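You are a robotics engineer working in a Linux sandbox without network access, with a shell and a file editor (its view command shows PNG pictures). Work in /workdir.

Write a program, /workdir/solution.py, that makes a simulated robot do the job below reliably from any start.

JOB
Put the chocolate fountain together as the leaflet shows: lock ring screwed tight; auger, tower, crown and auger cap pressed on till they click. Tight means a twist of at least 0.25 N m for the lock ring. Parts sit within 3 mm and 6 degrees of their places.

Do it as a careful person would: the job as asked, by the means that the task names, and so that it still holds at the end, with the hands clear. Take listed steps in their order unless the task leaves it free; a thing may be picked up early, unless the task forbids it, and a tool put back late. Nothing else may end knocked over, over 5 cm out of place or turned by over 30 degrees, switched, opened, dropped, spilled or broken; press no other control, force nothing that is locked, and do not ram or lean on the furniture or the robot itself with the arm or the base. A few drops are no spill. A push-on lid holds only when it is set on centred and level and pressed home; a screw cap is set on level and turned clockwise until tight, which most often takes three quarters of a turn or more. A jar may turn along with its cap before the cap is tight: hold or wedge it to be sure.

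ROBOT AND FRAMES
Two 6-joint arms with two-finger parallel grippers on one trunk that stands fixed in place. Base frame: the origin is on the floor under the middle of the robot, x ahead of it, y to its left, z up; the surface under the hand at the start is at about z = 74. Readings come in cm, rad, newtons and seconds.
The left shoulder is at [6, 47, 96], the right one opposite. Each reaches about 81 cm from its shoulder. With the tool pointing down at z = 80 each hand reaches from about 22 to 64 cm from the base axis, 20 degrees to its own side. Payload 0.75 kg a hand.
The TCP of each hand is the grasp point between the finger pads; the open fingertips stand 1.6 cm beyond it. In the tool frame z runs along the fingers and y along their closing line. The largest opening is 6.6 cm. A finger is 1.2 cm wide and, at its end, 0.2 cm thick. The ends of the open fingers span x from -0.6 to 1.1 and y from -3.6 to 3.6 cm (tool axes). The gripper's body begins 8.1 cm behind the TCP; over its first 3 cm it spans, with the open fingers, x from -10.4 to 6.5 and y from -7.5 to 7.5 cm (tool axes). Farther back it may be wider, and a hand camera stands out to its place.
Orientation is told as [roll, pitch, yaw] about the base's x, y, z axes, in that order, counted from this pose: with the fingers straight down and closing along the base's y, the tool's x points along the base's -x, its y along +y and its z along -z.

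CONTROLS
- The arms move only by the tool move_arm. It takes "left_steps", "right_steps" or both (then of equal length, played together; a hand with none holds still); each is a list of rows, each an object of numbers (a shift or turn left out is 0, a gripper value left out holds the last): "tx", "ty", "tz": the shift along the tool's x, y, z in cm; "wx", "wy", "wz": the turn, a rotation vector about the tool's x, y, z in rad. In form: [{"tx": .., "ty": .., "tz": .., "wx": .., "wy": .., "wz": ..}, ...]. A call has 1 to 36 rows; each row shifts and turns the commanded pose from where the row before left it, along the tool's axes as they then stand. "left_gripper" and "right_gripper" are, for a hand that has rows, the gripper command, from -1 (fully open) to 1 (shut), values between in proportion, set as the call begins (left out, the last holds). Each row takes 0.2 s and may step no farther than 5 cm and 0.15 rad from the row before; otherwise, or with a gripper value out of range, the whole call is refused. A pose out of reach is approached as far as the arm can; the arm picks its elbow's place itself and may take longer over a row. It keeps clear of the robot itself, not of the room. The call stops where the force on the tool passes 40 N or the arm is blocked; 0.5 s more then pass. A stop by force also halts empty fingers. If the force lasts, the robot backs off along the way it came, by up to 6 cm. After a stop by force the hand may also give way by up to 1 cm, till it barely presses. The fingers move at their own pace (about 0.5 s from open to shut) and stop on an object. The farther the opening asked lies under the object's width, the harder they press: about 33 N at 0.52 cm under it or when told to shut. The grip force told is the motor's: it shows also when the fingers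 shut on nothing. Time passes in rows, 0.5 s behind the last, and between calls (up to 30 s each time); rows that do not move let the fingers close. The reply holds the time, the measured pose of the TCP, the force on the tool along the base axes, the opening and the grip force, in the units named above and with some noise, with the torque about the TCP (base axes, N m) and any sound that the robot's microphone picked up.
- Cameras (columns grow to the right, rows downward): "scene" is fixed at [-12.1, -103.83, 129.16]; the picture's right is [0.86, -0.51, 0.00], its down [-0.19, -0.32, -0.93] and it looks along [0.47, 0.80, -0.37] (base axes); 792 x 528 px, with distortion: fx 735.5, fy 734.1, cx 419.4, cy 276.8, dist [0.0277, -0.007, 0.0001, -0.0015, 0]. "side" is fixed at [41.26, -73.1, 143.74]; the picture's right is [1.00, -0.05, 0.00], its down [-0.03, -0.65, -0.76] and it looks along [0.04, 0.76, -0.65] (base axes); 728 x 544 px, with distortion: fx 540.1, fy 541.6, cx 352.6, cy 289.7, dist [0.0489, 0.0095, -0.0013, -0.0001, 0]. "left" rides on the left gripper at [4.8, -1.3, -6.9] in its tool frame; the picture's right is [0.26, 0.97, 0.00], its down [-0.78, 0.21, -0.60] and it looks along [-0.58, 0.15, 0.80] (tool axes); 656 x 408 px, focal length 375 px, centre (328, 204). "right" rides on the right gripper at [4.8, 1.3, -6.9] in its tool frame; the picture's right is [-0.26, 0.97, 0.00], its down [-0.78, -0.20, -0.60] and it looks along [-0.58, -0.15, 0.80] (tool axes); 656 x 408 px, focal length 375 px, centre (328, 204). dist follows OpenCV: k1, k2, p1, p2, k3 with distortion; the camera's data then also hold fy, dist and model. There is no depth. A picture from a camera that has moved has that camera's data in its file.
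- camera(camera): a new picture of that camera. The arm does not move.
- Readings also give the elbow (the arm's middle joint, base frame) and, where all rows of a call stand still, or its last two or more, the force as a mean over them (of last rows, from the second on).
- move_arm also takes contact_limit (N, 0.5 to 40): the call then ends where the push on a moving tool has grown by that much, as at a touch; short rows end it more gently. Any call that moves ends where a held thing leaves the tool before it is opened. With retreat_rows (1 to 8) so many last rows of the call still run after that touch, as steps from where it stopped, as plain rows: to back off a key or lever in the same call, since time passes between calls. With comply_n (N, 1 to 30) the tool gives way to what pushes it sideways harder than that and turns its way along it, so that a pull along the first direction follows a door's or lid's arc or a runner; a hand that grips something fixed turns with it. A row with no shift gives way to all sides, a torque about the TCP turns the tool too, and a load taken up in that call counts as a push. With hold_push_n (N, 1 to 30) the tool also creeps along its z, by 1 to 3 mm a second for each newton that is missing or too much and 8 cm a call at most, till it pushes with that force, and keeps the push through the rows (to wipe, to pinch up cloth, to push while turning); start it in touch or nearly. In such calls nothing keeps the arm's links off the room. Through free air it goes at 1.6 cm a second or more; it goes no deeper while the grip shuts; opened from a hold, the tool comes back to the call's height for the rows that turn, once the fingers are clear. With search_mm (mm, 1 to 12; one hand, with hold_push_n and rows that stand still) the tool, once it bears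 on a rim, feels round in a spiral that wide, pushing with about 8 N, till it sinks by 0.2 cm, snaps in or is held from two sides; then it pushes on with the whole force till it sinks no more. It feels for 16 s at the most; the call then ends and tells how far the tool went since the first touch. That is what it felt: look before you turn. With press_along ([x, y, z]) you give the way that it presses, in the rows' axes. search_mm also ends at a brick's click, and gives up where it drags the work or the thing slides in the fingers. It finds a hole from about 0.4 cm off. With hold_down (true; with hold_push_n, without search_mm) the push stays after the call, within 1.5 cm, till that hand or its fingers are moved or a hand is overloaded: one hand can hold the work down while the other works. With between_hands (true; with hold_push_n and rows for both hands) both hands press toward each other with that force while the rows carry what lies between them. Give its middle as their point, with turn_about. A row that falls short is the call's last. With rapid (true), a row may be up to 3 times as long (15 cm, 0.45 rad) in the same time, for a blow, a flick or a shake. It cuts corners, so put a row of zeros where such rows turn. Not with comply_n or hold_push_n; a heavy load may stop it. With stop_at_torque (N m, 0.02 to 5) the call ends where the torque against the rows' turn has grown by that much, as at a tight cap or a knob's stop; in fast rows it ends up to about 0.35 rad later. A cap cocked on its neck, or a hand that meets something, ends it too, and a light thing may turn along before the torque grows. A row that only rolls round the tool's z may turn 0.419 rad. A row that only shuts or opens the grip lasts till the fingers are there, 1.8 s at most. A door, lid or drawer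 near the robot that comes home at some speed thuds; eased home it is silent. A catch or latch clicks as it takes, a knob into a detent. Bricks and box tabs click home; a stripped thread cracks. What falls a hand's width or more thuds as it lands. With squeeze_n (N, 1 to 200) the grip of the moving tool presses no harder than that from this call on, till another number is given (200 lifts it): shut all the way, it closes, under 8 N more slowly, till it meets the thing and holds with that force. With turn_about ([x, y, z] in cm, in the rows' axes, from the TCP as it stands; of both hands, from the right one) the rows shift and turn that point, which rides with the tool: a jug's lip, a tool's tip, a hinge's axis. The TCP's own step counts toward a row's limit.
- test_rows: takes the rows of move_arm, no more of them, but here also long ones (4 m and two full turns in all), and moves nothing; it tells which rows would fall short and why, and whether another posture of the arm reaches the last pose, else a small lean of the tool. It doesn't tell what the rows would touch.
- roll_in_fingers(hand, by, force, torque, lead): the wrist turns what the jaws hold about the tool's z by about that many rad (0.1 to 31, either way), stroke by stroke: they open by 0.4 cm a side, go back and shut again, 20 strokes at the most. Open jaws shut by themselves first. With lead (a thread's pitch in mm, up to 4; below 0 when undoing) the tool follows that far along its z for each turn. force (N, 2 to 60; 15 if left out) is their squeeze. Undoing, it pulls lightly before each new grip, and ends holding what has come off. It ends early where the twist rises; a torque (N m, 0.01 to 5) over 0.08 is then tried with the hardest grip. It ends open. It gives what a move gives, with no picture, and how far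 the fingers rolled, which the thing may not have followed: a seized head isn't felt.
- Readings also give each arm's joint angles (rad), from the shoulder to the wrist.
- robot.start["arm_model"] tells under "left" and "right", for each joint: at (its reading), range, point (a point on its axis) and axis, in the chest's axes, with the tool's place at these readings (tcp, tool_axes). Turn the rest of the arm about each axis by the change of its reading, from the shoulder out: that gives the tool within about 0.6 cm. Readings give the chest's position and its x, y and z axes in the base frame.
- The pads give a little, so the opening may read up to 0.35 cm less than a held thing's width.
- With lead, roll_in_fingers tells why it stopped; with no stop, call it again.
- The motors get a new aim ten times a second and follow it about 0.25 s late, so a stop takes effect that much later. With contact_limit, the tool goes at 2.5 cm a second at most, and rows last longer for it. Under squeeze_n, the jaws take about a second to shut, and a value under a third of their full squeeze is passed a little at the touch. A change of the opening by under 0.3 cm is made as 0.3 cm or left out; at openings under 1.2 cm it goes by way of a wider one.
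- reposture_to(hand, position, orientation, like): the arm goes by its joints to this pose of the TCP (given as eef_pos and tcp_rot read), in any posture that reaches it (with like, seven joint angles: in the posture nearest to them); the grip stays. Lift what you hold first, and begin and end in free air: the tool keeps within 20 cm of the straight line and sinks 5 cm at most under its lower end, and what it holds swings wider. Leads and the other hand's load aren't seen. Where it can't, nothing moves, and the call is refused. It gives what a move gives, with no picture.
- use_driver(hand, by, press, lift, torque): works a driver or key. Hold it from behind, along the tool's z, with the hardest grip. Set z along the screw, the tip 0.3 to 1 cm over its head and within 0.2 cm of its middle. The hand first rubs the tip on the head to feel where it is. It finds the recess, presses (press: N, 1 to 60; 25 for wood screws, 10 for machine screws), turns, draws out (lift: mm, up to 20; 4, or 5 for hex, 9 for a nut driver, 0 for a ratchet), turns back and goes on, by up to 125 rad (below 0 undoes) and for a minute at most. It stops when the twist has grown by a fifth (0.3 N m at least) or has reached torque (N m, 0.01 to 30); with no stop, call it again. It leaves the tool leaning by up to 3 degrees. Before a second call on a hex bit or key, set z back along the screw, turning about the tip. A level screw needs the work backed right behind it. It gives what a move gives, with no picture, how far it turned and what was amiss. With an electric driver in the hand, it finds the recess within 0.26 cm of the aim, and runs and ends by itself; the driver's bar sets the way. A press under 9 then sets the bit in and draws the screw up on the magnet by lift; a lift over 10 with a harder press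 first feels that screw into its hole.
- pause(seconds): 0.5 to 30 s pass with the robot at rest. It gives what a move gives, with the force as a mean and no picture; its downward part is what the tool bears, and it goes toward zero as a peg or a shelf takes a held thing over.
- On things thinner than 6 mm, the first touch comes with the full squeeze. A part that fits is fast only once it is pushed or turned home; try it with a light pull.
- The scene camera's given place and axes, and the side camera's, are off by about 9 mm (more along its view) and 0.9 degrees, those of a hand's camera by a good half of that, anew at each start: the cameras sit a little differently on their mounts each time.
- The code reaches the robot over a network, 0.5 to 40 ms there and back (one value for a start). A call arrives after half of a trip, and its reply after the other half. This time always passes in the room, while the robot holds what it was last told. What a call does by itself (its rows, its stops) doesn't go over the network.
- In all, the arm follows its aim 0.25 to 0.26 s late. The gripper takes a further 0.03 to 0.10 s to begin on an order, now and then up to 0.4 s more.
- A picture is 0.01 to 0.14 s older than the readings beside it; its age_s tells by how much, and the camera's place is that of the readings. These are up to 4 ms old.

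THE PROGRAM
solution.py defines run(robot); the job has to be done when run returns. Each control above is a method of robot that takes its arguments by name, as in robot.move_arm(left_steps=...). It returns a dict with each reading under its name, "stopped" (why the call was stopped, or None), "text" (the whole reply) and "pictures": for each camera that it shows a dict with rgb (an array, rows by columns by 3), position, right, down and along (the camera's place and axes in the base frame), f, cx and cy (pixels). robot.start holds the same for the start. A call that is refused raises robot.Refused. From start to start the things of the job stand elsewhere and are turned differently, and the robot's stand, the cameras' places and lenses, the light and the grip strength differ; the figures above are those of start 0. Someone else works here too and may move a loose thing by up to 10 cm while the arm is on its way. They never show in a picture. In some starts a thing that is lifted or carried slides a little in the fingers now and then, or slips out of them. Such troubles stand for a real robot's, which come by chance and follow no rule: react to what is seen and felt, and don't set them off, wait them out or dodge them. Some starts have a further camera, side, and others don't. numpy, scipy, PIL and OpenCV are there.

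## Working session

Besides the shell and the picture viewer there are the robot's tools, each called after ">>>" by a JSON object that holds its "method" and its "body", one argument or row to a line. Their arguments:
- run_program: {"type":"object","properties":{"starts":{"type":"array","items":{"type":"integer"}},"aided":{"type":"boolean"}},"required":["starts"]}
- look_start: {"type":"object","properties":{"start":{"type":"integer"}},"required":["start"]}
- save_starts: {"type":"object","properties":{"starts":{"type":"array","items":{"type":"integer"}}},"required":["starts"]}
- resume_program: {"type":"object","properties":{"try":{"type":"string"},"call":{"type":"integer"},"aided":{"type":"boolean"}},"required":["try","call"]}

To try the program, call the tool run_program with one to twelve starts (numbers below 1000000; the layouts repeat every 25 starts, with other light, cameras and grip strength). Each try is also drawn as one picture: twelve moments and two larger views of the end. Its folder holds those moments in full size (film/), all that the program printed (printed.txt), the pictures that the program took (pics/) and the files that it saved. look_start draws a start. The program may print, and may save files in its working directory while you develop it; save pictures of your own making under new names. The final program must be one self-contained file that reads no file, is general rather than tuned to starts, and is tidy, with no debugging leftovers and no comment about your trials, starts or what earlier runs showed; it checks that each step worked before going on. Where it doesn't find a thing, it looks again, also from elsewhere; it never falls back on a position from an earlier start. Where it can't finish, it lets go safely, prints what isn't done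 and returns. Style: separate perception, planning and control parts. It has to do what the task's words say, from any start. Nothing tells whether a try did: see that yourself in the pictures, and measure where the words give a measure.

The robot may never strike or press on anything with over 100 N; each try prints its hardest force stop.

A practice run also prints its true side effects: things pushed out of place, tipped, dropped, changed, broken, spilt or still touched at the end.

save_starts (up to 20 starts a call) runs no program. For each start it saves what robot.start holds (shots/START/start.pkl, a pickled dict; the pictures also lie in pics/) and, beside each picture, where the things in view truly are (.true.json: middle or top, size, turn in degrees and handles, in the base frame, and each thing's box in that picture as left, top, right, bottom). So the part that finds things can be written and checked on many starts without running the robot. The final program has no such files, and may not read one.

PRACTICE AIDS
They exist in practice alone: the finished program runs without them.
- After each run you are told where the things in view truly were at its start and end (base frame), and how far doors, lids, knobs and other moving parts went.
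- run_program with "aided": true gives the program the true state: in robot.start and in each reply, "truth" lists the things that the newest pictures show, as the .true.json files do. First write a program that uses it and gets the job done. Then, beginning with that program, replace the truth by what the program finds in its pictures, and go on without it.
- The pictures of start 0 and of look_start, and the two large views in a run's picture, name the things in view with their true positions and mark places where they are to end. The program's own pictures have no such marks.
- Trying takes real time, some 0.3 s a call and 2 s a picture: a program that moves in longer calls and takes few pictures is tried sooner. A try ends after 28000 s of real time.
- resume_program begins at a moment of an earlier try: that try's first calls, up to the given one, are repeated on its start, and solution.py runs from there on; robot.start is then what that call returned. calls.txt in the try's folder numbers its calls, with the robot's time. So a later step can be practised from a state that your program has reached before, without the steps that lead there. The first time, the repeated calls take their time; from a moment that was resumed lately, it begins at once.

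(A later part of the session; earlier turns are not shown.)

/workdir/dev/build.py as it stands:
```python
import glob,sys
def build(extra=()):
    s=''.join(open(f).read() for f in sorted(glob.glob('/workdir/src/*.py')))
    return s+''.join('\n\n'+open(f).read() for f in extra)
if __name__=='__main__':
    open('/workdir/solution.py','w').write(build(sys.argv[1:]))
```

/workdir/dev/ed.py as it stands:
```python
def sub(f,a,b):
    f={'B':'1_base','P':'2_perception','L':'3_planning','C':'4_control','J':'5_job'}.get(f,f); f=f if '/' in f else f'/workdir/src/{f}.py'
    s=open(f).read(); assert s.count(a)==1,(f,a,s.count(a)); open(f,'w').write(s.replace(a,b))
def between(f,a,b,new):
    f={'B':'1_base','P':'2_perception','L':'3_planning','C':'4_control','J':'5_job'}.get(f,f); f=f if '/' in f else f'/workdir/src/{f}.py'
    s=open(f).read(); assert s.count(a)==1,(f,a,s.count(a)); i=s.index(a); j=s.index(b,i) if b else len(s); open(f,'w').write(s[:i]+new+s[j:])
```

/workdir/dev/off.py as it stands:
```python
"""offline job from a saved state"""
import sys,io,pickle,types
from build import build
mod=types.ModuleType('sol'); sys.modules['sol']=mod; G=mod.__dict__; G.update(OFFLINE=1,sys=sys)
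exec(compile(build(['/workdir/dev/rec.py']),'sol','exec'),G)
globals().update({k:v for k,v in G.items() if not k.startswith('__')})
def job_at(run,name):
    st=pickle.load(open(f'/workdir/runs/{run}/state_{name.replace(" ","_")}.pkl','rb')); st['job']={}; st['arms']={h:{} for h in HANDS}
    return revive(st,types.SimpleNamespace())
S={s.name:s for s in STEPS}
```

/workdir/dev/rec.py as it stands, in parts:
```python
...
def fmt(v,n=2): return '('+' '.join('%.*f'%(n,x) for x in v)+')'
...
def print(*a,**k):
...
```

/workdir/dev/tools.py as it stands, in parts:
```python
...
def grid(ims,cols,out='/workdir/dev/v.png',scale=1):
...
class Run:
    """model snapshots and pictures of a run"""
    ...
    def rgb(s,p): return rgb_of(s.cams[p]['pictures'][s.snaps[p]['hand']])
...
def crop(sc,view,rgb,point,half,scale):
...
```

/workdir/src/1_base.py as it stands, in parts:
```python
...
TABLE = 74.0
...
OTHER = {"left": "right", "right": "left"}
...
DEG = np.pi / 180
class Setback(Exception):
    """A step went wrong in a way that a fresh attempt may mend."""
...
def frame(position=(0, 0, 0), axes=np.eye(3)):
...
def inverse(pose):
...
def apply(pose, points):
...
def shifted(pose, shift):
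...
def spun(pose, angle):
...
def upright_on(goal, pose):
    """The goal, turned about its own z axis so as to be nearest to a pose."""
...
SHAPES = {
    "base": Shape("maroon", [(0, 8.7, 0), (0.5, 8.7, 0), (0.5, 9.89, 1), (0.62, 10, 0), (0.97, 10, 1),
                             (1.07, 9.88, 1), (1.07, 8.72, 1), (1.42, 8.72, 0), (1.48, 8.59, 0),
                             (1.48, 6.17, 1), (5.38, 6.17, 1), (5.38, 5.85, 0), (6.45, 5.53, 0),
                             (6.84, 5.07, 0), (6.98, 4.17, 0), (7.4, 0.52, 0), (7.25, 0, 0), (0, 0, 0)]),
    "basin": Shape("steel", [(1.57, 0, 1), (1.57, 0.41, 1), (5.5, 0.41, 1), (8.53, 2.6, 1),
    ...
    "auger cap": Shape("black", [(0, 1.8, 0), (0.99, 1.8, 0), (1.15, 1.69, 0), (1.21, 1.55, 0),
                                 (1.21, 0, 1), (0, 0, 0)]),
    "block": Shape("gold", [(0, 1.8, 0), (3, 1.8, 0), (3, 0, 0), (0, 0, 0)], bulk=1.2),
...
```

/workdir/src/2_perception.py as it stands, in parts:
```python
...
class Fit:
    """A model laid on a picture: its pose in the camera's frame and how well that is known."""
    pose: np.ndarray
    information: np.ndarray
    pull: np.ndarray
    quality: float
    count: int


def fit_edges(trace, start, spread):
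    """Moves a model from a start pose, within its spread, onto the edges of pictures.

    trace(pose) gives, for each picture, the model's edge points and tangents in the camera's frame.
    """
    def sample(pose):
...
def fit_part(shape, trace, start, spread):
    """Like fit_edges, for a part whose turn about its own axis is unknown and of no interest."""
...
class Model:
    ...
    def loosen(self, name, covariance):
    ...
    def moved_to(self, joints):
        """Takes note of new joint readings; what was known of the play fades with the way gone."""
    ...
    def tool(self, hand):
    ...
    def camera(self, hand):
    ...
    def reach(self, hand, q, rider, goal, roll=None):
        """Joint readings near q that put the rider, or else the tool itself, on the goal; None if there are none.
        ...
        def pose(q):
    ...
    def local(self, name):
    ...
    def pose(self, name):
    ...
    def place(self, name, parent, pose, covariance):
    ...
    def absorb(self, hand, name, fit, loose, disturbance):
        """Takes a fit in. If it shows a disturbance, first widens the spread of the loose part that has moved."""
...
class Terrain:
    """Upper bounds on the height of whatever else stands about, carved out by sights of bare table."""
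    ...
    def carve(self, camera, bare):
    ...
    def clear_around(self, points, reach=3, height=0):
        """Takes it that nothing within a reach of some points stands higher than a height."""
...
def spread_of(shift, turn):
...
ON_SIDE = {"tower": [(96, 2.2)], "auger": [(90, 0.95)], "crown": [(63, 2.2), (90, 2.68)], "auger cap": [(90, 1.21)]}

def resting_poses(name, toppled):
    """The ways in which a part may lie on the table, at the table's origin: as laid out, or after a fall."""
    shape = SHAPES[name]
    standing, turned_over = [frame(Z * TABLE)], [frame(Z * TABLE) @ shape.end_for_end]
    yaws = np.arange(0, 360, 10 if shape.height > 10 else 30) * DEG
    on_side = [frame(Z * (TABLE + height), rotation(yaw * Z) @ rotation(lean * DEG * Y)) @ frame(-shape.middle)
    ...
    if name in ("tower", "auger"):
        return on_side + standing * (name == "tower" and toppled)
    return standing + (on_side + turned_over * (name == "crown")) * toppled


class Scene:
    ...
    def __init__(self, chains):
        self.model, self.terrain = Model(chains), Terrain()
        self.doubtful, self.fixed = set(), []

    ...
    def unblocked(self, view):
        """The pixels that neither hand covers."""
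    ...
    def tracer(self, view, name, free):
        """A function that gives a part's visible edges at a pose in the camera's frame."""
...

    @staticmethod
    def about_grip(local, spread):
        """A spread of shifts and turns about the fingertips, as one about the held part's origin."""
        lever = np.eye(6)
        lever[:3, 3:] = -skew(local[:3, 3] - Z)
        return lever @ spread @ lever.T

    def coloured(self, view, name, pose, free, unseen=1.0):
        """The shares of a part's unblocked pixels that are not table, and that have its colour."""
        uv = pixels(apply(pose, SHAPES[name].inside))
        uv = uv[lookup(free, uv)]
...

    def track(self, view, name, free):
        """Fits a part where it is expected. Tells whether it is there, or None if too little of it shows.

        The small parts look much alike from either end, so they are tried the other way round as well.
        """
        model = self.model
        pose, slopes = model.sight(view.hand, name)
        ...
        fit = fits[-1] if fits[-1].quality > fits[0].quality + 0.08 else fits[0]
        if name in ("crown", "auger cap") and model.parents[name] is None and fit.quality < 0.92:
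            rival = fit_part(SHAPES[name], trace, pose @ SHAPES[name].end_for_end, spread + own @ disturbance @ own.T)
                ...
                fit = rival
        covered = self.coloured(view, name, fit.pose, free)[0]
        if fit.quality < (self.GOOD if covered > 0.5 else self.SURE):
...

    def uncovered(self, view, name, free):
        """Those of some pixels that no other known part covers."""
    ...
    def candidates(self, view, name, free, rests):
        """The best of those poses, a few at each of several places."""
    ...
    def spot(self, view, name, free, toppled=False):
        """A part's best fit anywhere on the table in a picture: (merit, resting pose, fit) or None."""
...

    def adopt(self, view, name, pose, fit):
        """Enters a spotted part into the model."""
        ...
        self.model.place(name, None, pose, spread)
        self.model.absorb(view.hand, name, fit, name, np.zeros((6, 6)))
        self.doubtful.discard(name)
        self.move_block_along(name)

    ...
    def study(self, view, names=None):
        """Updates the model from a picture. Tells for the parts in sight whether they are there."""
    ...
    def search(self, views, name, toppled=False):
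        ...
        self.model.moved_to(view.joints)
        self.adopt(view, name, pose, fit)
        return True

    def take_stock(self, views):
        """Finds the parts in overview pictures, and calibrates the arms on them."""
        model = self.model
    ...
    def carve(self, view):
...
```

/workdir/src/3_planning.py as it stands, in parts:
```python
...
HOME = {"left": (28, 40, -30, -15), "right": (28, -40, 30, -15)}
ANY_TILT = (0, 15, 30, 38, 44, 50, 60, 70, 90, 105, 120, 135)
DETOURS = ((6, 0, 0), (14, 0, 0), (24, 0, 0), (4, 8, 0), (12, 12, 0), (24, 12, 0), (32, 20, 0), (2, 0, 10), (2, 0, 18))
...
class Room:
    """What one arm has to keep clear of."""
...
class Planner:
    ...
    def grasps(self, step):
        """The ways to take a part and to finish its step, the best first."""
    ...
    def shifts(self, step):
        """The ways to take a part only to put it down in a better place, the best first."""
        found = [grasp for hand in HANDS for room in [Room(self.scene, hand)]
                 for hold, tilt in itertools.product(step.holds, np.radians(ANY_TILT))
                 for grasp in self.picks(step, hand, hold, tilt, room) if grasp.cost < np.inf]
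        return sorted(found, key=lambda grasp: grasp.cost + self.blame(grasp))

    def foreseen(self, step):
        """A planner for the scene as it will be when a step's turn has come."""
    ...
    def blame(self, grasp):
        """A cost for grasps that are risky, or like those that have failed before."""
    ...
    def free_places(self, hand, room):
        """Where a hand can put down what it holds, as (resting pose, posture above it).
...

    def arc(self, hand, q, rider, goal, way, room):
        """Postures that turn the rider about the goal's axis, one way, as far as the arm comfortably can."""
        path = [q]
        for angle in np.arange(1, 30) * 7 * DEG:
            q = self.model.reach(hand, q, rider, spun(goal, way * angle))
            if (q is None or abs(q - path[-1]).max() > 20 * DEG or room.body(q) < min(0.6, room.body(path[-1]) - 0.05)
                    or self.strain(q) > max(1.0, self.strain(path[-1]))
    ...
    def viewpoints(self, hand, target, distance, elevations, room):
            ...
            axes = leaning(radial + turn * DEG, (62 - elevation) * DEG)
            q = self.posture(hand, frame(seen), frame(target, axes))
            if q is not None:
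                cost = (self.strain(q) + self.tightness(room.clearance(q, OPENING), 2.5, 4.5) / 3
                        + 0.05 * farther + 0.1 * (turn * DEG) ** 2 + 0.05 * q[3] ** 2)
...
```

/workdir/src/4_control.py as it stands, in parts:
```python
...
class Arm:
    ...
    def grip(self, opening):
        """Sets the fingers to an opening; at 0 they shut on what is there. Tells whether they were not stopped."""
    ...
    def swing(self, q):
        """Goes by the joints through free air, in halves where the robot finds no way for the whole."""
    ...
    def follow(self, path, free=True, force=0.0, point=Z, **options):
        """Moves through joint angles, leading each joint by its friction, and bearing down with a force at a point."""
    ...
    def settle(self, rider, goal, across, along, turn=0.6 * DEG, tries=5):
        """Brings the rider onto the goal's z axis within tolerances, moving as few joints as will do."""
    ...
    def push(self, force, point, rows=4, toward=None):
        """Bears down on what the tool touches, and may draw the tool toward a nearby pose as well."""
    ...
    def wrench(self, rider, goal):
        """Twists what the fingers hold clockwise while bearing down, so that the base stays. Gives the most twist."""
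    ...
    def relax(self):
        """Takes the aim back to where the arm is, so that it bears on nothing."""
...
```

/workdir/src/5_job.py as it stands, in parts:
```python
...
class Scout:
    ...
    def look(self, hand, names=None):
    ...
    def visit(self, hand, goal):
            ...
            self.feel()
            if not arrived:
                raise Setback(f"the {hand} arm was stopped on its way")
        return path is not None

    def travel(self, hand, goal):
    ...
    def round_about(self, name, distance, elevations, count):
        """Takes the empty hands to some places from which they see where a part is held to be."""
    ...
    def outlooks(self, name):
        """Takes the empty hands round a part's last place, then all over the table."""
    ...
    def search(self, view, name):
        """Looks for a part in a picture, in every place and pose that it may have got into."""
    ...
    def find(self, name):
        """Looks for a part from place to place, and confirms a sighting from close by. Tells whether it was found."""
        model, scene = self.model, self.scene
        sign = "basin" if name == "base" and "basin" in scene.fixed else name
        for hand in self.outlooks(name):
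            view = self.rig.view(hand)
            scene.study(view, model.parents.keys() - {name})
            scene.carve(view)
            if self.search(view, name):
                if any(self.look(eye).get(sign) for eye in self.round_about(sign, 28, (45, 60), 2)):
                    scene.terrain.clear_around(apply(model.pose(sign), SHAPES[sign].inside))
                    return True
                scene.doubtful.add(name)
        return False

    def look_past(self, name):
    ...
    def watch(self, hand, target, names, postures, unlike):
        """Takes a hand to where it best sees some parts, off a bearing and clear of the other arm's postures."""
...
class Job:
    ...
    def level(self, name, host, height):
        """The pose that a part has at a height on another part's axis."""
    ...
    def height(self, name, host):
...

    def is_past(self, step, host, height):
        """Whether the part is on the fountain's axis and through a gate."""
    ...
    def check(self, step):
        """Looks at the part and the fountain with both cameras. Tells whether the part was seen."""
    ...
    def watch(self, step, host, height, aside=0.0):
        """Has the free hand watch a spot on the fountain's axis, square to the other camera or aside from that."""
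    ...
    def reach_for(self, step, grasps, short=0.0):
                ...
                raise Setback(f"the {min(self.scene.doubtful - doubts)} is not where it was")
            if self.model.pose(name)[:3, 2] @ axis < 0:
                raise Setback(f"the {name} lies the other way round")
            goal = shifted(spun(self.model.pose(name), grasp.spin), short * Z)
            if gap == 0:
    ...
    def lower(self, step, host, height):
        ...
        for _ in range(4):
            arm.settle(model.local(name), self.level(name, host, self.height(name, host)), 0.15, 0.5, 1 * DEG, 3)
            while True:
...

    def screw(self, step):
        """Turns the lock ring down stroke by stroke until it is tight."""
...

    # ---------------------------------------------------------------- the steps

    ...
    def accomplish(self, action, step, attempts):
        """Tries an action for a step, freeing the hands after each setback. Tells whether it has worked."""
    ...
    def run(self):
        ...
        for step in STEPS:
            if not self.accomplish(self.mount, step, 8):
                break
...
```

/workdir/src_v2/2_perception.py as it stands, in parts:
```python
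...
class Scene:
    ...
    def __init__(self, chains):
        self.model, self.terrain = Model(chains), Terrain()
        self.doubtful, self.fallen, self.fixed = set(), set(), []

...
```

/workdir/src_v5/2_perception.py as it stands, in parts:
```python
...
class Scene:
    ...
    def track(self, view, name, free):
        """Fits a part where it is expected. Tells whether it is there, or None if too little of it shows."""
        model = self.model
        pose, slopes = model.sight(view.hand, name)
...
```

```bash
cd /workdir/dev; python - <<'E'
from ed import *
sub('B','''                                 (1.21, 0, 1), (0, 0, 0)]),''','''                                 (1.21, 0, 1), (0.43, 0, 1), (0.43, 1.0, 0), (0, 1.0, 0)]),''')
sub('P','''    return standing + (on_side + turned_over * (name == "crown")) * toppled''','''    return standing + (on_side + turned_over) * (toppled and name in ON_SIDE)''')
sub('L','ANY_TILT = (0, 15, 30, 38, 44, 50, 60, 70, 90, 105, 120, 135)','ANY_TILT = (0, 15, 30, 38, 44, 50, 60, 70, 90, 105, 120, 135, 150, 165, 180, -165, -150, -142, -136, -130, -120, -105, -90)')
sub('L','''    def arc(self, hand, q, rider, goal, way, room):
        """Postures that turn the rider about the goal's axis, one way, as far as the arm comfortably can."""
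        path = [q]
        for angle in np.arange(1, 30) * 7 * DEG:
            q = self.model.reach(hand, q, rider, spun(goal, way * angle))
''','''    def arc(self, hand, q, rider, goal, way, room, shift=0.0):
        """Postures that turn the rider about the goal's axis, one way, as far as the arm comfortably can.

        The axis itself goes by a shift during the first quarter turn.
        """
        path = [q]
        for angle in np.arange(1, 30) * 7 * DEG:
            q = self.model.reach(hand, q, rider, shifted(spun(goal, way * angle), shift * min(1, angle / (90 * DEG))))
''')
sub('L','''            q = self.posture(hand, frame(seen), frame(target, axes))
            if q is not None:
''','''            q = self.posture(hand, frame(seen), frame(target, axes))
            if q is not None and (target - axes @ seen)[0] > Terrain.DECK_EDGE - 2:
''')
sub('J','''            if not arrived:
                raise Setback(f"the {hand} arm was stopped on its way")
        return path is not None
''','''            if not arrived and self.rig.reply["stopped"]:
                raise Setback(f"the {hand} arm was stopped on its way")
            if not arrived:
                return False
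        return path is not None
''')
sub('J','''            if self.search(view, name):
                if any(self.look(eye).get(sign) for eye in self.round_about(sign, 28, (45, 60), 2)):
                    scene.terrain.clear_around(apply(model.pose(sign), SHAPES[sign].inside))
                    return True
                scene.doubtful.add(name)
        return False
''','''            if self.search(view, name) and self.confirm(name):
                return True
        return False

    def confirm(self, name):
        """Looks at a sighted part from close by. It stays in doubt unless it shows there as well."""
        sign, seen = "basin" if name == "base" and "basin" in self.scene.fixed else name, False
        try:
            seen = any(self.look(eye).get(sign) for eye in self.round_about(sign, 28, (45, 60), 2))
        finally:
            if not seen:
                self.scene.doubtful.add(name)
        if seen:
            self.scene.terrain.clear_around(apply(self.model.pose(sign), SHAPES[sign].inside))
        return seen
''')
sub('J','''        """Looks for a part from place to place, and confirms a sighting from close by. Tells whether it was found."""
        model, scene = self.model, self.scene
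        sign = "basin" if name == "base" and "basin" in scene.fixed else name
        for hand in self.outlooks(name):
            view = self.rig.view(hand)
            scene.study(view, model.parents.keys() - {name})
            scene.carve(view)
''','''        """Looks for a part from place to place. Tells whether it was found."""
        for hand in self.outlooks(name):
            view = self.rig.view(hand)
            self.scene.study(view, self.model.parents.keys() - {name})
            self.scene.carve(view)
''')
between('J','    def screw(self, step):','    # ---------------------------------------------------------------- the steps','''    def stroke(self, step, home, room):
        """Turns the lock ring as far as the arm goes, leading a base that has crept back home. Tells of a stop."""
        name, model, arm = step.name, self.model, self.arm
        rider, shift = model.local(name), np.clip(home - model.pose("base")[:3, 3], -0.6, 0.6)
        path = self.planner.arc(arm.hand, arm.q, rider, self.centred(name), -1, room, shift)
        arm.push(8, rider[:3, 3], rows=2)
        stopped = (arm.twist > 0.45
                   or not arm.follow(path, free=False, force=8, point=rider[:3, 3], stop_at_torque=0.2)
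                   or arm.twist > 0.45)
        arm.relax()
        model.loosen("base", spread_of((0.15, 0.15, 0), 0))
        self.check(step)
        return stopped

    def regrip(self, name, room, stopped, share):
        """Opens the fingers, turns them back by a share of the arm's range, and closes them on the ring again."""
        model, arm, grasp = self.model, self.arm, self.grasp
        posture, rider, goal = arm.q, model.local(name), self.centred(name)
        arm.grip(grasp.hold.width + 1.3)
        if stopped:  # a stop leaves the aim unknown, and a swing sets it anew
            arm.swing(posture)
        back = self.planner.arc(arm.hand, arm.q, grasp.rider, goal, 1, room)
        arm.follow(back[:int(share * len(back)) + 2])
        arm.settle(grasp.rider, goal, 0.12, 0.12, 1 * DEG, 4)
        arm.grip(0)
        rider = inverse(arm.pose) @ upright_on(goal, arm.pose @ rider)
        rider[1, 3] = 0  # the fingers centre themselves on the ring
        model.place(name, arm.hand, arm.pose @ rider, spread_of(0.05, 0.01))

    def screw(self, step):
        """Turns the lock ring down stroke by stroke until it is tight."""
        name, model, arm, hand = step.name, self.model, self.arm, self.grasp.hand
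        turning = [q for way in (1, -1) for q in self.planner.arc(
            hand, arm.q, self.grasp.rider, self.centred(name), way, Room(self.scene, hand))[::-3]]
        self.scout.watch(OTHER[hand], self.centred(name)[:3, 3], [name, "base"], [arm.q] + turning, 0.0)
        self.check(step)
        room, home, twists = self.scout.room(hand), model.pose("base")[:3, 3], []
        for _ in range(40):
            stopped = self.stroke(step, home, room)
            seated = stopped and self.height(name, "base") < step.seat + 0.15
            self.regrip(name, room, stopped, 0.5 if seated else 1)
            if seated:
                twists.append(arm.wrench(model.local(name), self.centred(name)))
                self.tight = twists[-1] > self.AMPLE_TWIST or sum(twist > self.LEAST_TWIST for twist in twists) >= 3
            if self.tight:
                return

''')
E
grep -n "def level" -A4 ../src/5_job.py; grep -n "HOVER, STRIDE" ../src/5_job.py
```

```text
180:    def level(self, name, host, height):
181-        """The pose that a part has at a height on another part's axis."""
182-        return upright_on(self.model.pose(host) @ frame(Z * height), self.model.pose(name))
183-
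184-    def height(self, name, host):
164:    HOVER, STRIDE = 0.35, 2.0
```

```bash
cd /workdir/dev; python - <<'E'
from ed import *
sub('J','''    HOVER, STRIDE = 0.35, 2.0
''','''    HOVER, STRIDE = 0.35, 2.0
    LEAST_TWIST, AMPLE_TWIST = 0.38, 0.5  # N m as read, which is with the joints' friction
''')
sub('J','''    def is_past(self, step, host, height):''','''    def centred(self, name, host="base"):
        """The pose that a part has on another part's axis, at its present height."""
        return self.level(name, host, self.height(name, host))

    def is_past(self, step, host, height):''')
sub('J','arm.settle(model.local(name), self.level(name, host, self.height(name, host)), 0.15','arm.settle(model.local(name), self.centred(name, host), 0.15')
sub('L','ANY_TILT = (0, 15, 30, 38, 44, 50, 60, 70, 90, 105, 120, 135, 150, 165, 180, -165, -150, -142, -136, -130, -120, -105, -90)','''ANY_TILT = (0, 15, 30, 38, 44, 50, 60, 70, 90, 105, 120, 135, 150, 165,
            180, -165, -150, -142, -136, -130, -120, -105, -90)''')
E
cat resume.py; cat tools.py | sed -n 55,100p; cat capv.py; grep -n "#599\|#614 " ../runs/033_start57/log.txt | cut -c1-100; grep -n "^ *61[2-4]" ../runs/033_start57/calls.txt | cut -c1-150;  for r in 61 58 56; do grep -B8 "FIXED sealing" ../runs/033_start$r/log.txt | grep -o "#[0-9]*" | tail -1; done
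```

```text
import sys,pickle,base64,zlib,re
from build import build
run,name=sys.argv[1:3]; b=open(f'/workdir/runs/{run}/state_{name.replace(" ","_")}.pkl','rb').read(); t=pickle.loads(b)['reply']['t']
s=build(['/workdir/dev/rec.py']+sys.argv[3:])+f'\nrestore({base64.b64encode(zlib.compress(b))!r},{name!r})\n'
open('/workdir/solution.py','w').write(s)
print(t,[l for l in open(f'/workdir/runs/{run}/calls.txt') if abs(float(re.findall(r'[\d.]+(?= s)',l)[0])-t)<.6] if 0 else '')
for l in open(f'/workdir/runs/{run}/calls.txt'):
    m=re.search(r'(\d+\.\d+)',l)
    if m and abs(float(m.group(1))-t)<0.9: print(l.rstrip()[:100])
        def g(**kw):
            s.i+=1
            if s.i>=len(s.L) or s.i>s.until: raise s.End()
            n,k,r=s.L[s.i]
            if n!=name: print('replay differs at',s.i,n,name); raise s.End()
            if isinstance(r,str): raise s.Refused(r)
            s.p+=name=='camera'
            return s.fill(r)
        return g
def true_start(run):
    k=int(run.split('start')[1])%25; t=[]
    for f in glob.glob(f'/workdir/shots/{k}/**/*.true.json',recursive=True):
        j=json.load(open(f)); t+=j if isinstance(j,list) else j['things']
    return truths(t)

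class Run:
    """model snapshots and pictures of a run"""
    def __init__(s,run):
        s.L=load(run); s.cams=[r for n,k,r in s.L if n=='camera']; s.snaps={x['p']:x for x in pickle.load(open(f'/workdir/runs/{run}/models.pkl','rb'))}
        s.chains={h:Chain(h,s.L[0][2]) for h in HANDS}
    def scene(s,p):
        import copy
        sc=Scene(s.chains); vars(sc.model).update(copy.deepcopy(s.snaps[p]['model'])); sc.doubtful=set(s.snaps[p]['doubtful']); sc.fixed=s.snaps[p].get('fixed',[]); sc.model.covariance=sc.model.covariance.astype(float)
        sc.report=lambda v,n,f: print(f'{n}:{f.quality:.2f}/{f.count}',end=' '); return sc
    def rgb(s,p): return rgb_of(s.cams[p]['pictures'][s.snaps[p]['hand']])
    def view(s,p): x=s.snaps[p]; return View(x['hand'],Image(s.rgb(p)),x['joints'],x['widths'])
    def truth(s,p): return truths(s.cams[p].get('truth',[]))
def crop(sc,view,rgb,point,half,scale):
    u,v=pixels(apply(inverse(sc.model.camera(view.hand)),point)); u,v=int(655-u),int(407-v); im=np.pad(overlay(sc,view,rgb,scale),((600,600),(600,600),(0,0)))
    raw=np.pad(cv2.resize(np.ascontiguousarray(rgb[::-1,::-1,::-1]),None,fx=scale,fy=scale,interpolation=cv2.INTER_CUBIC),((600,600),(600,600),(0,0)))
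    f=lambda a: a[600+(v-half[1])*scale:600+(v+half[1])*scale,600+(u-half[0])*scale:600+(u+half[0])*scale]
    return f(raw),f(im)
def scatter(x,y,c,title,size=250):
    im=np.full((size,size,3),255,np.uint8); lx,hx,ly,hy=min(x.min(),0),max(x.max(),0),min(y.min(),0),max(y.max(),0)
    f=lambda a,b:(int(10+(a-lx)/(hx-lx+1e-9)*(size-20)),int(size-10-(b-ly)/(hy-ly+1e-9)*(size-40)))
    cv2.line(im,f(lx,0),f(hx,0),(200,200,200)); cv2.line(im,f(0,ly),f(0,hy),(200,200,200))
    for a,b,k in zip(x,y,c): cv2.circle(im,f(a,b),2,(0,0,255) if k>.1 else (255,0,0) if k<-.1 else (120,120,120),-1)
    cv2.putText(im,f'{title} x{lx:.1f}..{hx:.1f} y{ly:.2f}..{hy:.2f}',(2,14),0,.42,(0,0,0)); return im
class StateRun(Run):
    """pictures of a run with the model as it was at the start of a step"""
    def __init__(s,run,step):
        s.L=load(run); s.chains={h:Chain(h,s.L[0][2]) for h in HANDS}; s.cams=[]; s.snaps={}; last=s.L[0][2]
        st=pickle.load(open(f'/workdir/runs/{run}/state_{step.replace(" ","_")}.pkl','rb'))
        for n,k,r in s.L:
            if isinstance(r,str): continue
            if n=='camera':
from tools import *
R=Run(sys.argv[1]); ims=[]
for p in map(int,sys.argv[2:]):
    sc=R.scene(p); sc.report=lambda *a:None; v=R.view(p); sc.study(v,['auger cap']); rgb=R.rgb(p)
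    g=np.uint8(np.clip((rgb/255.)**0.5*255*1.3,0,255))
    a,b=crop(sc,v,g,apply(sc.model.pose('auger cap'),SHAPES['auger cap'].middle),(75,75),2); a=a.copy()
    T=R.truth(p).get('auger cap'); cv2.putText(a,f"{p} {'' if T is None else T[:3,2].round(1)} m{sc.model.pose('auger cap')[:3,2].round(1)}",(2,12),0,.38,(0,0,255)); ims.append(a)
grid(ims,5)
1004:  #599 P259 r 
1028:  #614 t=628.7 move l6 (58.46 41.48 112.06) F(0 -1 -5) T0.03 w 4.42 0.0
612:612 625.2 s reposture_to
613:613 626.9 s move_arm
614:614 628.7 s move_arm
#126
#125
#128
```

```bash
cd /workdir/dev; cat > inv.py <<'E'
from tools import *
R=Run('033_start57')
for p in range(264,276):
    sc=R.scene(p); v=R.view(p); sc.model.moved_to(v.joints); sc.doubtful.add('auger cap')
    f=sc.spot(v,'auger cap',sc.unblocked(v),True)
    if f:
        sc.adopt(v,'auger cap',f[1],f[2]); P=sc.model.pose('auger cap'); print(p,'spot %.2f q %.2f/%d'%(f[0],f[2].quality,f[2].count),apply(P,SHAPES['auger cap'].middle).round(1),P[:3,2].round(1),end=' ')
        print(sc.study(v,['auger cap']),sc.model.pose('auger cap')[:3,2].round(1))
    else: print(p,None)
E
python inv.py; cat > inv2.py <<'E'
from off import *
import time
job=job_at('033_start57','auger cap'); m=job.model; w=sys.stdout.write
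for name in ('auger cap','crown'):
  for xy in [(76.7,39.2),(70,30),(60,25),(40,35),(35,-25),(62,-20)]:
    m.place(name,None,frame([*xy,TABLE])@SHAPES[name].end_for_end,0.0); t=time.time()
    g=job.planner.shifts(S[name]); w(f'{name} {xy} {len(g)} {[(x.hand[0],round(np.degrees(x.tilt)),x.hold.height,round(x.cost,1)) for x in g[:4]]} {time.time()-t:.1f}s\n')
    if g:
        x=g[0]; j=dict(m.joints); m.joints={**j,x.hand:x.posture}; m.place(name,x.hand,m.tool(x.hand)@x.rider,0.0); t=time.time()
        o=next(job.planner.free_places(x.hand,Room(job.scene,x.hand)),None); w(f'    place {o and (fmt(o[0][:3,3]),fmt(o[0][:3,2]))} {time.time()-t:.1f}s\n'); m.joints=j
        if o:
            m.place(name,None,o[0],0.0); g=job.planner.grasps(S[name]); w(f'    then {[(x.hand[0],round(np.degrees(x.tilt)),x.hold.height,round(x.cost,1)) for x in g[:3]]}\n')
  m.place(name,None,frame([60,50,TABLE]),0.0)
E
python inv2.py
```

```text
264 spot 0.75 q 0.77/26 [76.8 38.5 75.3] [-0.2  1.   0. ] {'auger cap': True} [-0.2  1.   0. ]
265 None
266 spot 0.62 q 0.68/71 [76.7 38.1 75.1] [0.2 1.  0. ] {'auger cap': True} [0.2 1.  0. ]
267 spot 0.68 q 0.70/37 [76.6 38.5 75.5] [-0.2  1.   0. ] {'auger cap': True} [-0.2  1.   0. ]
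268 None
269 spot 0.65 q 0.68/37 [76.5 38.5 75.6] [-0.2  1.   0. ] {'auger cap': True} [-0.2  1.   0. ]
270 spot 0.75 q 0.82/38 [77.  38.4 75.2] [-1.   0.2  0. ] {'auger cap': True} [-1.   0.2  0. ]
271 None
272 spot 0.67 q 0.70/40 [76.6 38.5 75.5] [-0.2  1.   0. ] {'auger cap': True} [-0.2  1.   0. ]
273 None
274 spot 0.64 q 0.65/69 [76.8 38.6 75. ] [-0. -1.  0.] {'auger cap': True} [-0. -1.  0.]
275 spot 0.41 q 0.79/53 [24.3 36.4 75.2] [-1.  0.  0.] {'auger cap': True} [-1.   0.   0.1]
auger cap (76.7, 39.2) 15 [('l', -136, 1.15, np.float64(1.4)), ('l', -136, 1.15, np.float64(1.4)), ('l', -130, 1.15, np.float64(2.8)), ('l', -130, 1.15, np.float64(2.9))] 0.4s
    place ('(54.45 34.78 75.21)', '(-0.50 -0.87 0.00)') 0.0s
    then []
auger cap (70, 30) 64 [('l', -142, 1.15, np.float64(0.0)), ('l', -142, 1.15, np.float64(0.0)), ('l', -150, 1.15, np.float64(0.1)), ('l', -142, 1.15, np.float64(0.1))] 0.7s
    place ('(50.00 30.00 75.80)', '(0.00 0.00 -1.00)') 0.0s
    then []
auger cap (60, 25) 204 [('l', -165, 1.15, np.float64(0.0)), ('l', -165, 1.15, np.float64(0.0)), ('l', -150, 1.15, np.float64(0.0)), ('l', -150, 1.15, np.float64(0.0))] 1.8s
    place ('(46.00 30.00 75.80)', '(0.00 0.00 -1.00)') 0.0s
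    then []
auger cap (40, 35) 334 [('l', 165, 1.15, np.float64(0.0)), ('l', 180, 1.15, np.float64(0.0)), ('l', 165, 1.15, np.float64(0.0)), ('l', 150, 1.15, np.float64(0.0))] 3.2s
    place ('(42.00 30.00 75.80)', '(0.00 0.00 -1.00)') 0.0s
    then []
auger cap (35, -25) 321 [('r', 165, 1.15, np.float64(0.0)), ('r', 150, 1.15, np.float64(0.0)), ('r', 180, 1.15, np.float64(0.0)), ('r', 165, 1.15, np.float64(0.0))] 3.3s
    place ('(38.00 -30.00 75.80)', '(0.00 0.00 -1.00)') 0.0s
    then []
auger cap (62, -20) 128 [('r', -150, 1.15, np.float64(0.0)), ('r', -142, 1.15, np.float64(0.0)), ('r', -150, 1.15, np.float64(0.0)), ('r', -150, 1.15, np.float64(0.0))] 1.2s
    place ('(50.00 -26.00 75.80)', '(0.00 0.00 -1.00)') 0.0s
    then []
crown (76.7, 39.2) 6 [('l', -136, 1.9, np.float64(1.1)), ('l', -136, 1.9, np.float64(1.1)), ('l', -130, 1.9, np.float64(2.4)), ('l', -130, 1.9, np.float64(2.5))] 0.3s
    place ('(54.65 35.13 76.68)', '(-0.50 -0.87 0.00)') 0.0s
    then [('l', 50, 1.9, np.float64(8.1))]
crown (70, 30) 29 [('l', -142, 1.9, np.float64(0.0)), ('l', -150, 1.9, np.float64(0.0)), ('l', -142, 1.9, np.float64(0.0)), ('l', -142, 1.9, np.float64(0.1))] 0.6s
    place ('(50.00 28.70 76.68)', '(0.00 1.00 0.00)') 0.0s
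    then [('l', 50, 2.15, np.float64(2.9)), ('l', 50, 1.9, np.float64(6.4))]
crown (60, 25) 121 [('l', 180, 2.15, np.float64(0.9)), ('l', 180, 2.15, np.float64(0.9)), ('l', 180, 2.15, np.float64(1.0)), ('l', 180, 2.15, np.float64(1.0))] 1.6s
    place ('(46.00 30.00 76.60)', '(0.00 0.00 -1.00)') 0.0s
    then []
crown (40, 35) 189 [('l', 180, 2.15, np.float64(0.0)), ('l', 180, 2.15, np.float64(0.0)), ('l', 180, 2.15, np.float64(0.0)), ('l', 180, 2.15, np.float64(0.0))] 2.8s
    place ('(42.00 30.00 76.60)', '(0.00 0.00 -1.00)') 0.0s
    then []
crown (35, -25) 177 [('r', 180, 2.15, np.float64(0.0)), ('r', 180, 2.15, np.float64(0.0)), ('r', 180, 2.15, np.float64(0.0)), ('r', 180, 2.15, np.float64(0.0))] 2.8s
    place ('(38.00 -30.00 76.60)', '(0.00 0.00 -1.00)') 0.0s
    then []
crown (62, -20) 60 [('r', -150, 1.9, np.float64(0.0)), ('r', -142, 1.9, np.float64(0.0)), ('r', -150, 1.9, np.float64(0.0)), ('r', -150, 1.9, np.float64(0.0))] 1.1s
    place ('(50.00 -26.00 76.60)', '(0.00 0.00 -1.00)') 0.0s
    then []
```

```bash
cd /workdir/dev; cat > inv3.py <<'E'
from tools import *
R=Run('033_start57'); ims=[]
for p in (264,265,266,268,270,271,273,274):
    sc=R.scene(p); v=R.view(p); sc.model.moved_to(v.joints); n='auger cap'; sh=SHAPES[n]; cam=sc.model.camera(v.hand); free=sc.unblocked(v); turn=np.kron(np.eye(2),cam[:3,:3].T)
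    out=[]
    for r in resting_poses(n,True):
        pose=shifted(r,[76.7,38.7,0]); sp=spread_of((0.6,0.6,0.6), (0.03, 0.03, 0.1 if abs(pose[2, 2]) < 0.5 else 0.03))
        f=fit_part(sh,sc.tracer(v,n,free),inverse(cam)@pose,turn@sp@turn.T); out.append('%.2f/%d'%(f.quality,f.count) if f else '-')
    print(p,*out, [round(c[1][2,2]) for c in sc.candidates(v,n,free,resting_poses(n,True))])
    sc.model.place(n,None,cam@f.pose,0.0); sc.doubtful.clear(); g=np.uint8(np.clip((R.rgb(p)/255.)**0.5*255*1.3,0,255))
    a,b=crop(sc,v,g,apply(sc.model.pose(n),sh.middle),(42,42),4); ims+=[a,b]
grid(ims[:4]+ims[-4:],4)
E
python inv3.py
```

```text
264 1.00/26 0.75/55 0.53/55 0.64/55 0.81/26 0.69/26 0.77/26 1.00/26 0.62/26 0.73/26 0.64/55 0.45/55 0.65/55 0.85/55 [0, 0, 0, 0, 0, 0, 1, 0, 0]
265 1.00/36 0.69/70 0.57/70 0.54/74 0.54/37 0.46/37 0.82/38 0.87/38 0.45/38 0.59/37 0.66/70 0.31/74 0.69/70 0.87/70 [0, 0, 0, 0, 0, 0, 0, 0]
266 1.00/38 0.60/68 0.39/69 0.58/74 0.59/37 0.49/35 0.81/36 0.92/36 0.50/38 0.68/37 0.53/74 0.31/71 0.54/68 0.84/70 [0, 0, 0, 0, 0, 0, 0, 0]
268 1.00/36 0.69/70 0.61/70 0.52/73 0.62/37 0.49/37 0.82/38 0.89/38 0.58/36 0.59/37 0.62/71 0.31/74 0.69/70 0.86/70 [0, 0, 0, 0, 0, 0, 0, 0]
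270 1.00/36 0.60/70 0.54/69 0.51/73 0.59/37 0.43/35 0.84/38 0.89/38 0.49/35 0.57/37 0.55/71 0.32/74 0.52/71 0.89/70 [0, 0, 0, 0, 0, 0, -1, 0]
271 1.00/36 0.68/71 0.66/71 0.50/74 0.53/38 0.51/37 0.84/37 0.87/38 0.49/37 0.62/37 0.59/69 0.31/75 0.59/71 0.86/71 [0, 0, 0, 0, 0, -1, 0, 1]
273 0.75/79 0.37/119 0.30/123 0.33/124 0.49/84 0.50/68 0.42/74 0.53/73 0.41/75 0.57/75 0.41/82 0.39/122 0.21/121 0.80/121 [0, 0, 0, 0]
274 1.00/39 0.54/71 0.46/71 0.55/73 0.65/40 0.63/35 0.40/42 0.82/38 0.46/39 0.67/39 0.56/73 0.43/70 0.46/71 0.84/69 [0, 0, 0, 0, 0, -1, 0, 0]
```

View /workdir/dev/v.png

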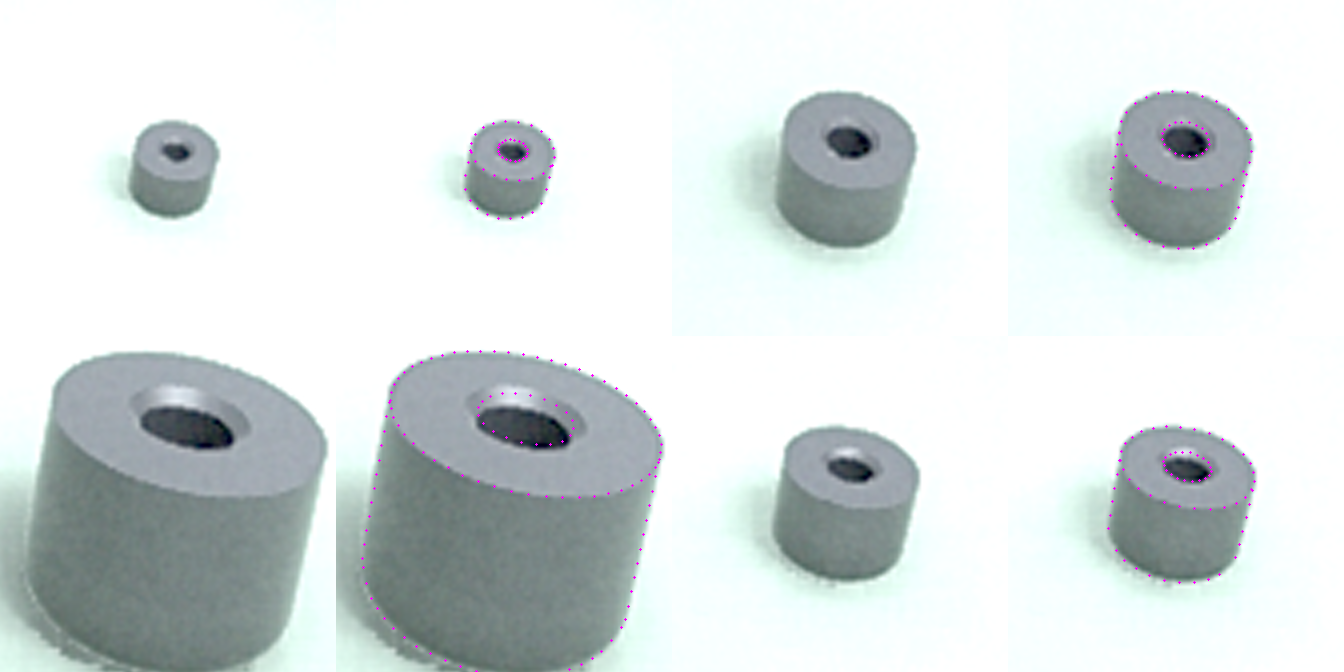

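```bash
cd /workdir/dev; python - <<'E'
from ed import *
sub('B','(1.21, 0, 1), (0.43, 0, 1), (0.43, 1.0, 0), (0, 1.0, 0)]),','(1.21, 0, 1), (0.49, 0, 0), (0.4, 0.11, 1), (0.4, 1.0, 0), (0, 1.0, 0)]),')
sub('P','''    quality: float
    count: int

''','''    quality: float
    count: int

    @property
    def evidence(self):
        """Grows with the edge points that are matched, and shrinks with those that are not."""
        return self.count * (self.quality - 0.6)

''')
sub('P','''

def resting_poses(name, toppled):''','''TUMBLERS = ("crown", "auger cap")


def resting_poses(name, toppled):''')
sub('P','(toppled and name in ON_SIDE)','(toppled and name in TUMBLERS)')
sub('P','self.doubtful, self.fixed = set(), []','self.doubtful, self.fallen, self.fixed = set(), set(), []')
sub('P','''        """Fits a part where it is expected. Tells whether it is there, or None if too little of it shows.

        The small parts look much alike from either end, so they are tried the other way round as well.
        """
''','''        """Fits a part where it is expected. Tells whether it is there, or None if too little of it shows."""
''')
between('P','        if name in ("crown", "auger cap") and model.parents[name] is None and fit.quality < 0.92:','        covered = self.coloured','''        if name in TUMBLERS and name in self.fallen and model.parents[name] is None:
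            fit = self.reconsider(view, name, trace, fit)
''')
sub('P','''    def uncovered(self, view, name, free):''','''    def reconsider(self, view, name, trace, fit):
        """Tries the other ways in which a fallen part may lie, since they look much alike. Gives the best fit."""
        shape, camera, now = SHAPES[name], self.model.camera(view.hand), self.model.pose(name)
        turn, best = np.kron(np.eye(2), camera[:3, :3].T), (fit.evidence + 3, None, fit)
        for rest in resting_poses(name, True):
            pose = shifted(rest, apply(camera @ fit.pose, shape.middle) * [1, 1, 0])
            spread = turn @ spread_of(0.4, (0.02, 0.02, 0.15)) @ turn.T
            rival = pose[:3, 2] @ now[:3, 2] < 0.95 and fit_part(shape, trace, inverse(camera) @ pose, spread)
            if rival and rival.quality > self.SURE and rival.evidence > best[0]:
                best = rival.evidence, pose, rival
        if best[2] is not fit:
            self.model.place(name, None, best[1], self.ignorance(name, best[1]))
        return best[2]

    def uncovered(self, view, name, free):''')
between('P','    def adopt(self, view, name, pose, fit):','        self.model.absorb(view.hand, name, fit, name, np.zeros((6, 6)))\n        self.doubtful.discard(name)\n        self.move_block','''    @staticmethod
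    def ignorance(name, pose):
        """The spread of a part of which nothing is known but the way that it rests on the table."""
        return (spread_of((5, 5, 0.3), (0.02, 0.02, 0.3)) if abs(pose[2, 2]) < 0.5 else
                spread_of((5, 5, 0.02), 0.012 if name == "auger" else 0.001))

    def adopt(self, view, name, pose, fit):
        """Enters a spotted part into the model."""
        self.model.place(name, None, pose, self.ignorance(name, pose))
''')
sub('P','''        self.adopt(view, name, pose, fit)
        return True
''','''        self.adopt(view, name, pose, fit)
        if toppled:
            self.fallen.add(name)
        return True
''')
sub('L','''        """The ways to take a part only to put it down in a better place, the best first."""
''','''        """The ways to take a part only to put it down in a better place, or more upright, the best first."""
''')
sub('L','''        return sorted(found, key=lambda grasp: grasp.cost + self.blame(grasp))
''','''        return sorted(found, key=lambda grasp: grasp.cost + self.blame(grasp)
                      + 12 * (step.name in TUMBLERS) * max(0.0, abs(grasp.tilt) - 44 * DEG))
''')
sub('J','''            if self.model.pose(name)[:3, 2] @ axis < 0:
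                raise Setback(f"the {name} lies the other way round")
''','''            if self.model.pose(name)[:3, 2] @ axis < 0.9:
                raise Setback(f"the {name} lies another way than it seemed to")
''')
sub('J','self.accomplish(self.mount, step, 8)','self.accomplish(self.mount, step, 14)')
E
sed -n '/^ON_SIDE/,/^def resting/p' ../src/2_perception.py | cut -c1-80; python inv.py; python inv3.py | cut -c1-140; sed -i 's/round(x.cost,1)/round(float(x.cost),1)/g' inv2.py; python inv2.py
```

```text
ON_SIDE = {"tower": [(96, 2.2)], "auger": [(90, 0.95)], "crown": [(63, 2.2), (90
TUMBLERS = ("crown", "auger cap")


def resting_poses(name, toppled):
264 spot 0.62 q 0.77/26 [76.8 38.5 75.3] [-0.2  1.   0. ] {'auger cap': True} [-0.2  1.   0. ]
265 None
266 spot 0.59 q 0.67/39 [76.9 38.2 75.3] [-0.4 -0.9  0. ] {'auger cap': True} [-0.4 -0.9  0. ]
267 spot 0.66 q 0.70/37 [76.6 38.5 75.5] [-0.2  1.   0. ] {'auger cap': True} [-0.2  1.   0. ]
268 None
269 spot 0.63 q 0.68/37 [76.5 38.5 75.6] [-0.2  1.   0. ] {'auger cap': True} [-0.2  1.   0. ]
270 None
271 None
272 spot 0.62 q 0.66/38 [76.4 38.5 75.7] [-0.2  1.   0. ] {'auger cap': True} [-0.2  1.   0. ]
273 None
274 None
275 spot 0.43 q 0.84/43 [24.3 36.5 75.2] [-1.  0.  0.] {'auger cap': True} [-1.   0.   0.1]
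264 1.00/26 0.70/53 0.49/55 0.59/44 0.81/26 0.69/26 0.77/26 1.00/26 0.62/26 0.73/26 0.55/44 0.45/53 0.67/55 0.96/55 [0, 0, 0, 0, 0, 0, 0, 1,
265 1.00/36 0.63/71 0.35/68 0.44/63 0.54/37 0.46/37 0.82/38 0.87/38 0.45/38 0.59/37 0.55/60 0.33/67 0.59/70 0.97/70 [0, 0, 0, 0, 0, 0, 0, 0]
266 1.00/38 0.63/70 0.39/70 0.58/60 0.59/37 0.49/35 0.81/36 0.92/36 0.50/38 0.68/37 0.44/63 0.29/69 0.57/70 0.96/70 [0, 0, 0, 0, 0, 0, 0, -1
268 1.00/36 0.63/70 0.49/70 0.42/62 0.62/37 0.49/37 0.82/38 0.89/38 0.58/36 0.59/37 0.55/60 0.39/67 0.56/68 0.99/68 [0, 0, 0, 0, 0, 0, 0, 0]
270 1.00/36 0.57/70 0.51/68 0.42/62 0.59/37 0.43/35 0.84/38 0.89/38 0.49/35 0.57/37 0.48/60 0.39/67 0.56/71 0.99/70 [0, 0, 0, 0, 0, 0, -1, 0
271 1.00/36 0.61/71 0.29/69 0.51/61 0.53/38 0.51/37 0.84/37 0.87/38 0.49/37 0.62/37 0.52/58 0.42/67 0.56/71 0.97/71 [0, 0, 0, 0, 0, -1, 0, 1
273 0.75/79 0.40/119 0.29/123 0.39/122 0.49/84 0.50/68 0.42/74 0.53/73 0.41/75 0.57/75 0.41/82 0.41/122 0.21/123 0.90/120 [0, 0, 0, 0]
274 1.00/39 0.56/71 0.52/71 0.45/62 0.65/40 0.63/35 0.40/42 0.82/38 0.46/39 0.67/39 0.32/38 0.44/68 0.52/71 0.97/67 [0, 0, 0, 0, 0, -1, 0, 0
auger cap (76.7, 39.2) 15 [('l', -136, 1.15, 1.4), ('l', -136, 1.15, 1.4), ('l', -130, 1.15, 2.8), ('l', -130, 1.15, 2.9)] 0.4s
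    place ('(54.45 34.78 75.21)', '(-0.50 -0.87 0.00)') 0.0s
    then []
auger cap (70, 30) 64 [('l', -136, 1.15, 0.5), ('l', -136, 1.15, 0.7), ('l', -136, 1.15, 0.7), ('l', -136, 1.15, 0.7)] 0.7s
    place ('(50.00 29.10 75.21)', '(0.00 1.00 0.00)') 0.0s
    then []
auger cap (60, 25) 204 [('l', -136, 1.15, 0.6), ('l', -136, 1.15, 0.6), ('l', -136, 1.15, 0.8), ('l', -136, 1.15, 0.9)] 1.7s
    place ('(46.78 30.45 75.21)', '(-0.87 -0.50 0.00)') 0.0s
    then [('l', 45, 1.15, 2.3), ('l', 45, 0.8, 6.6)]
auger cap (40, 35) 334 [('l', -136, 1.15, 0.5), ('l', -136, 1.15, 0.5), ('l', -136, 1.15, 0.6), ('l', -136, 1.15, 0.6)] 3.1s
    place ('(42.78 29.55 75.21)', '(-0.87 0.50 0.00)') 0.0s
    then []
auger cap (35, -25) 321 [('r', -136, 1.15, 0.7), ('r', -136, 1.15, 0.9), ('r', -136, 1.15, 0.9), ('r', -136, 1.15, 0.9)] 3.1s
    place ('(38.78 -29.55 75.21)', '(-0.87 -0.50 0.00)') 0.0s
    then []
auger cap (62, -20) 128 [('r', -136, 1.15, 0.5), ('r', -136, 1.15, 0.8), ('r', -136, 1.15, 0.8), ('r', -136, 1.15, 0.8)] 1.2s
    place ('(46.78 -26.45 75.21)', '(-0.87 0.50 0.00)') 0.0s
    then [('r', 45, 1.15, 2.3), ('r', 45, 0.8, 6.2)]
crown (76.7, 39.2) 6 [('l', -136, 1.9, 1.1), ('l', -136, 1.9, 1.1), ('l', -130, 1.9, 2.4), ('l', -130, 1.9, 2.5)] 0.3s
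    place ('(54.65 35.13 76.68)', '(-0.50 -0.87 0.00)') 0.0s
    then [('l', 50, 1.9, 8.1)]
crown (70, 30) 29 [('l', -136, 1.9, 0.4), ('l', -136, 1.9, 0.5), ('l', -136, 1.9, 0.5), ('l', -136, 1.9, 0.6)] 0.6s
    place ('(50.00 28.70 76.68)', '(0.00 1.00 0.00)') 0.0s
    then [('l', 50, 2.15, 2.9), ('l', 50, 1.9, 6.4)]
crown (60, 25) 121 [('l', -136, 1.9, 0.4), ('l', -136, 1.9, 0.4), ('l', -136, 1.9, 0.6), ('l', -136, 1.9, 0.7)] 1.5s
    place ('(46.65 28.87 76.68)', '(-0.50 0.87 0.00)') 0.0s
    then [('l', 50, 2.15, 0.3), ('l', 45, 2.15, 0.7), ('l', 40, 2.15, 2.6)]
crown (40, 35) 189 [('l', -136, 1.9, 0.4), ('l', -136, 1.9, 0.4), ('l', -136, 1.9, 0.4), ('l', -136, 1.9, 0.4)] 2.7s
    place ('(43.13 29.35 76.68)', '(-0.87 0.50 0.00)') 0.0s
    then [('l', 50, 2.15, 1.7), ('l', 50, 1.9, 5.0)]
crown (35, -25) 177 [('r', -136, 1.9, 0.5), ('r', -136, 1.9, 0.7), ('r', -136, 1.9, 0.7), ('r', -136, 1.9, 0.8)] 2.7s
    place ('(39.13 -29.35 76.68)', '(-0.87 -0.50 0.00)') 0.0s
    then []
crown (62, -20) 60 [('r', -136, 1.9, 0.4), ('r', -136, 1.9, 0.6), ('r', -136, 1.9, 0.6), ('r', -136, 1.9, 0.6)] 1.0s
    place ('(47.13 -26.65 76.68)', '(-0.87 0.50 0.00)') 0.0s
    then [('r', 50, 2.15, 0.2), ('r', 45, 2.15, 0.3), ('r', 40, 2.15, 2.2)]
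```

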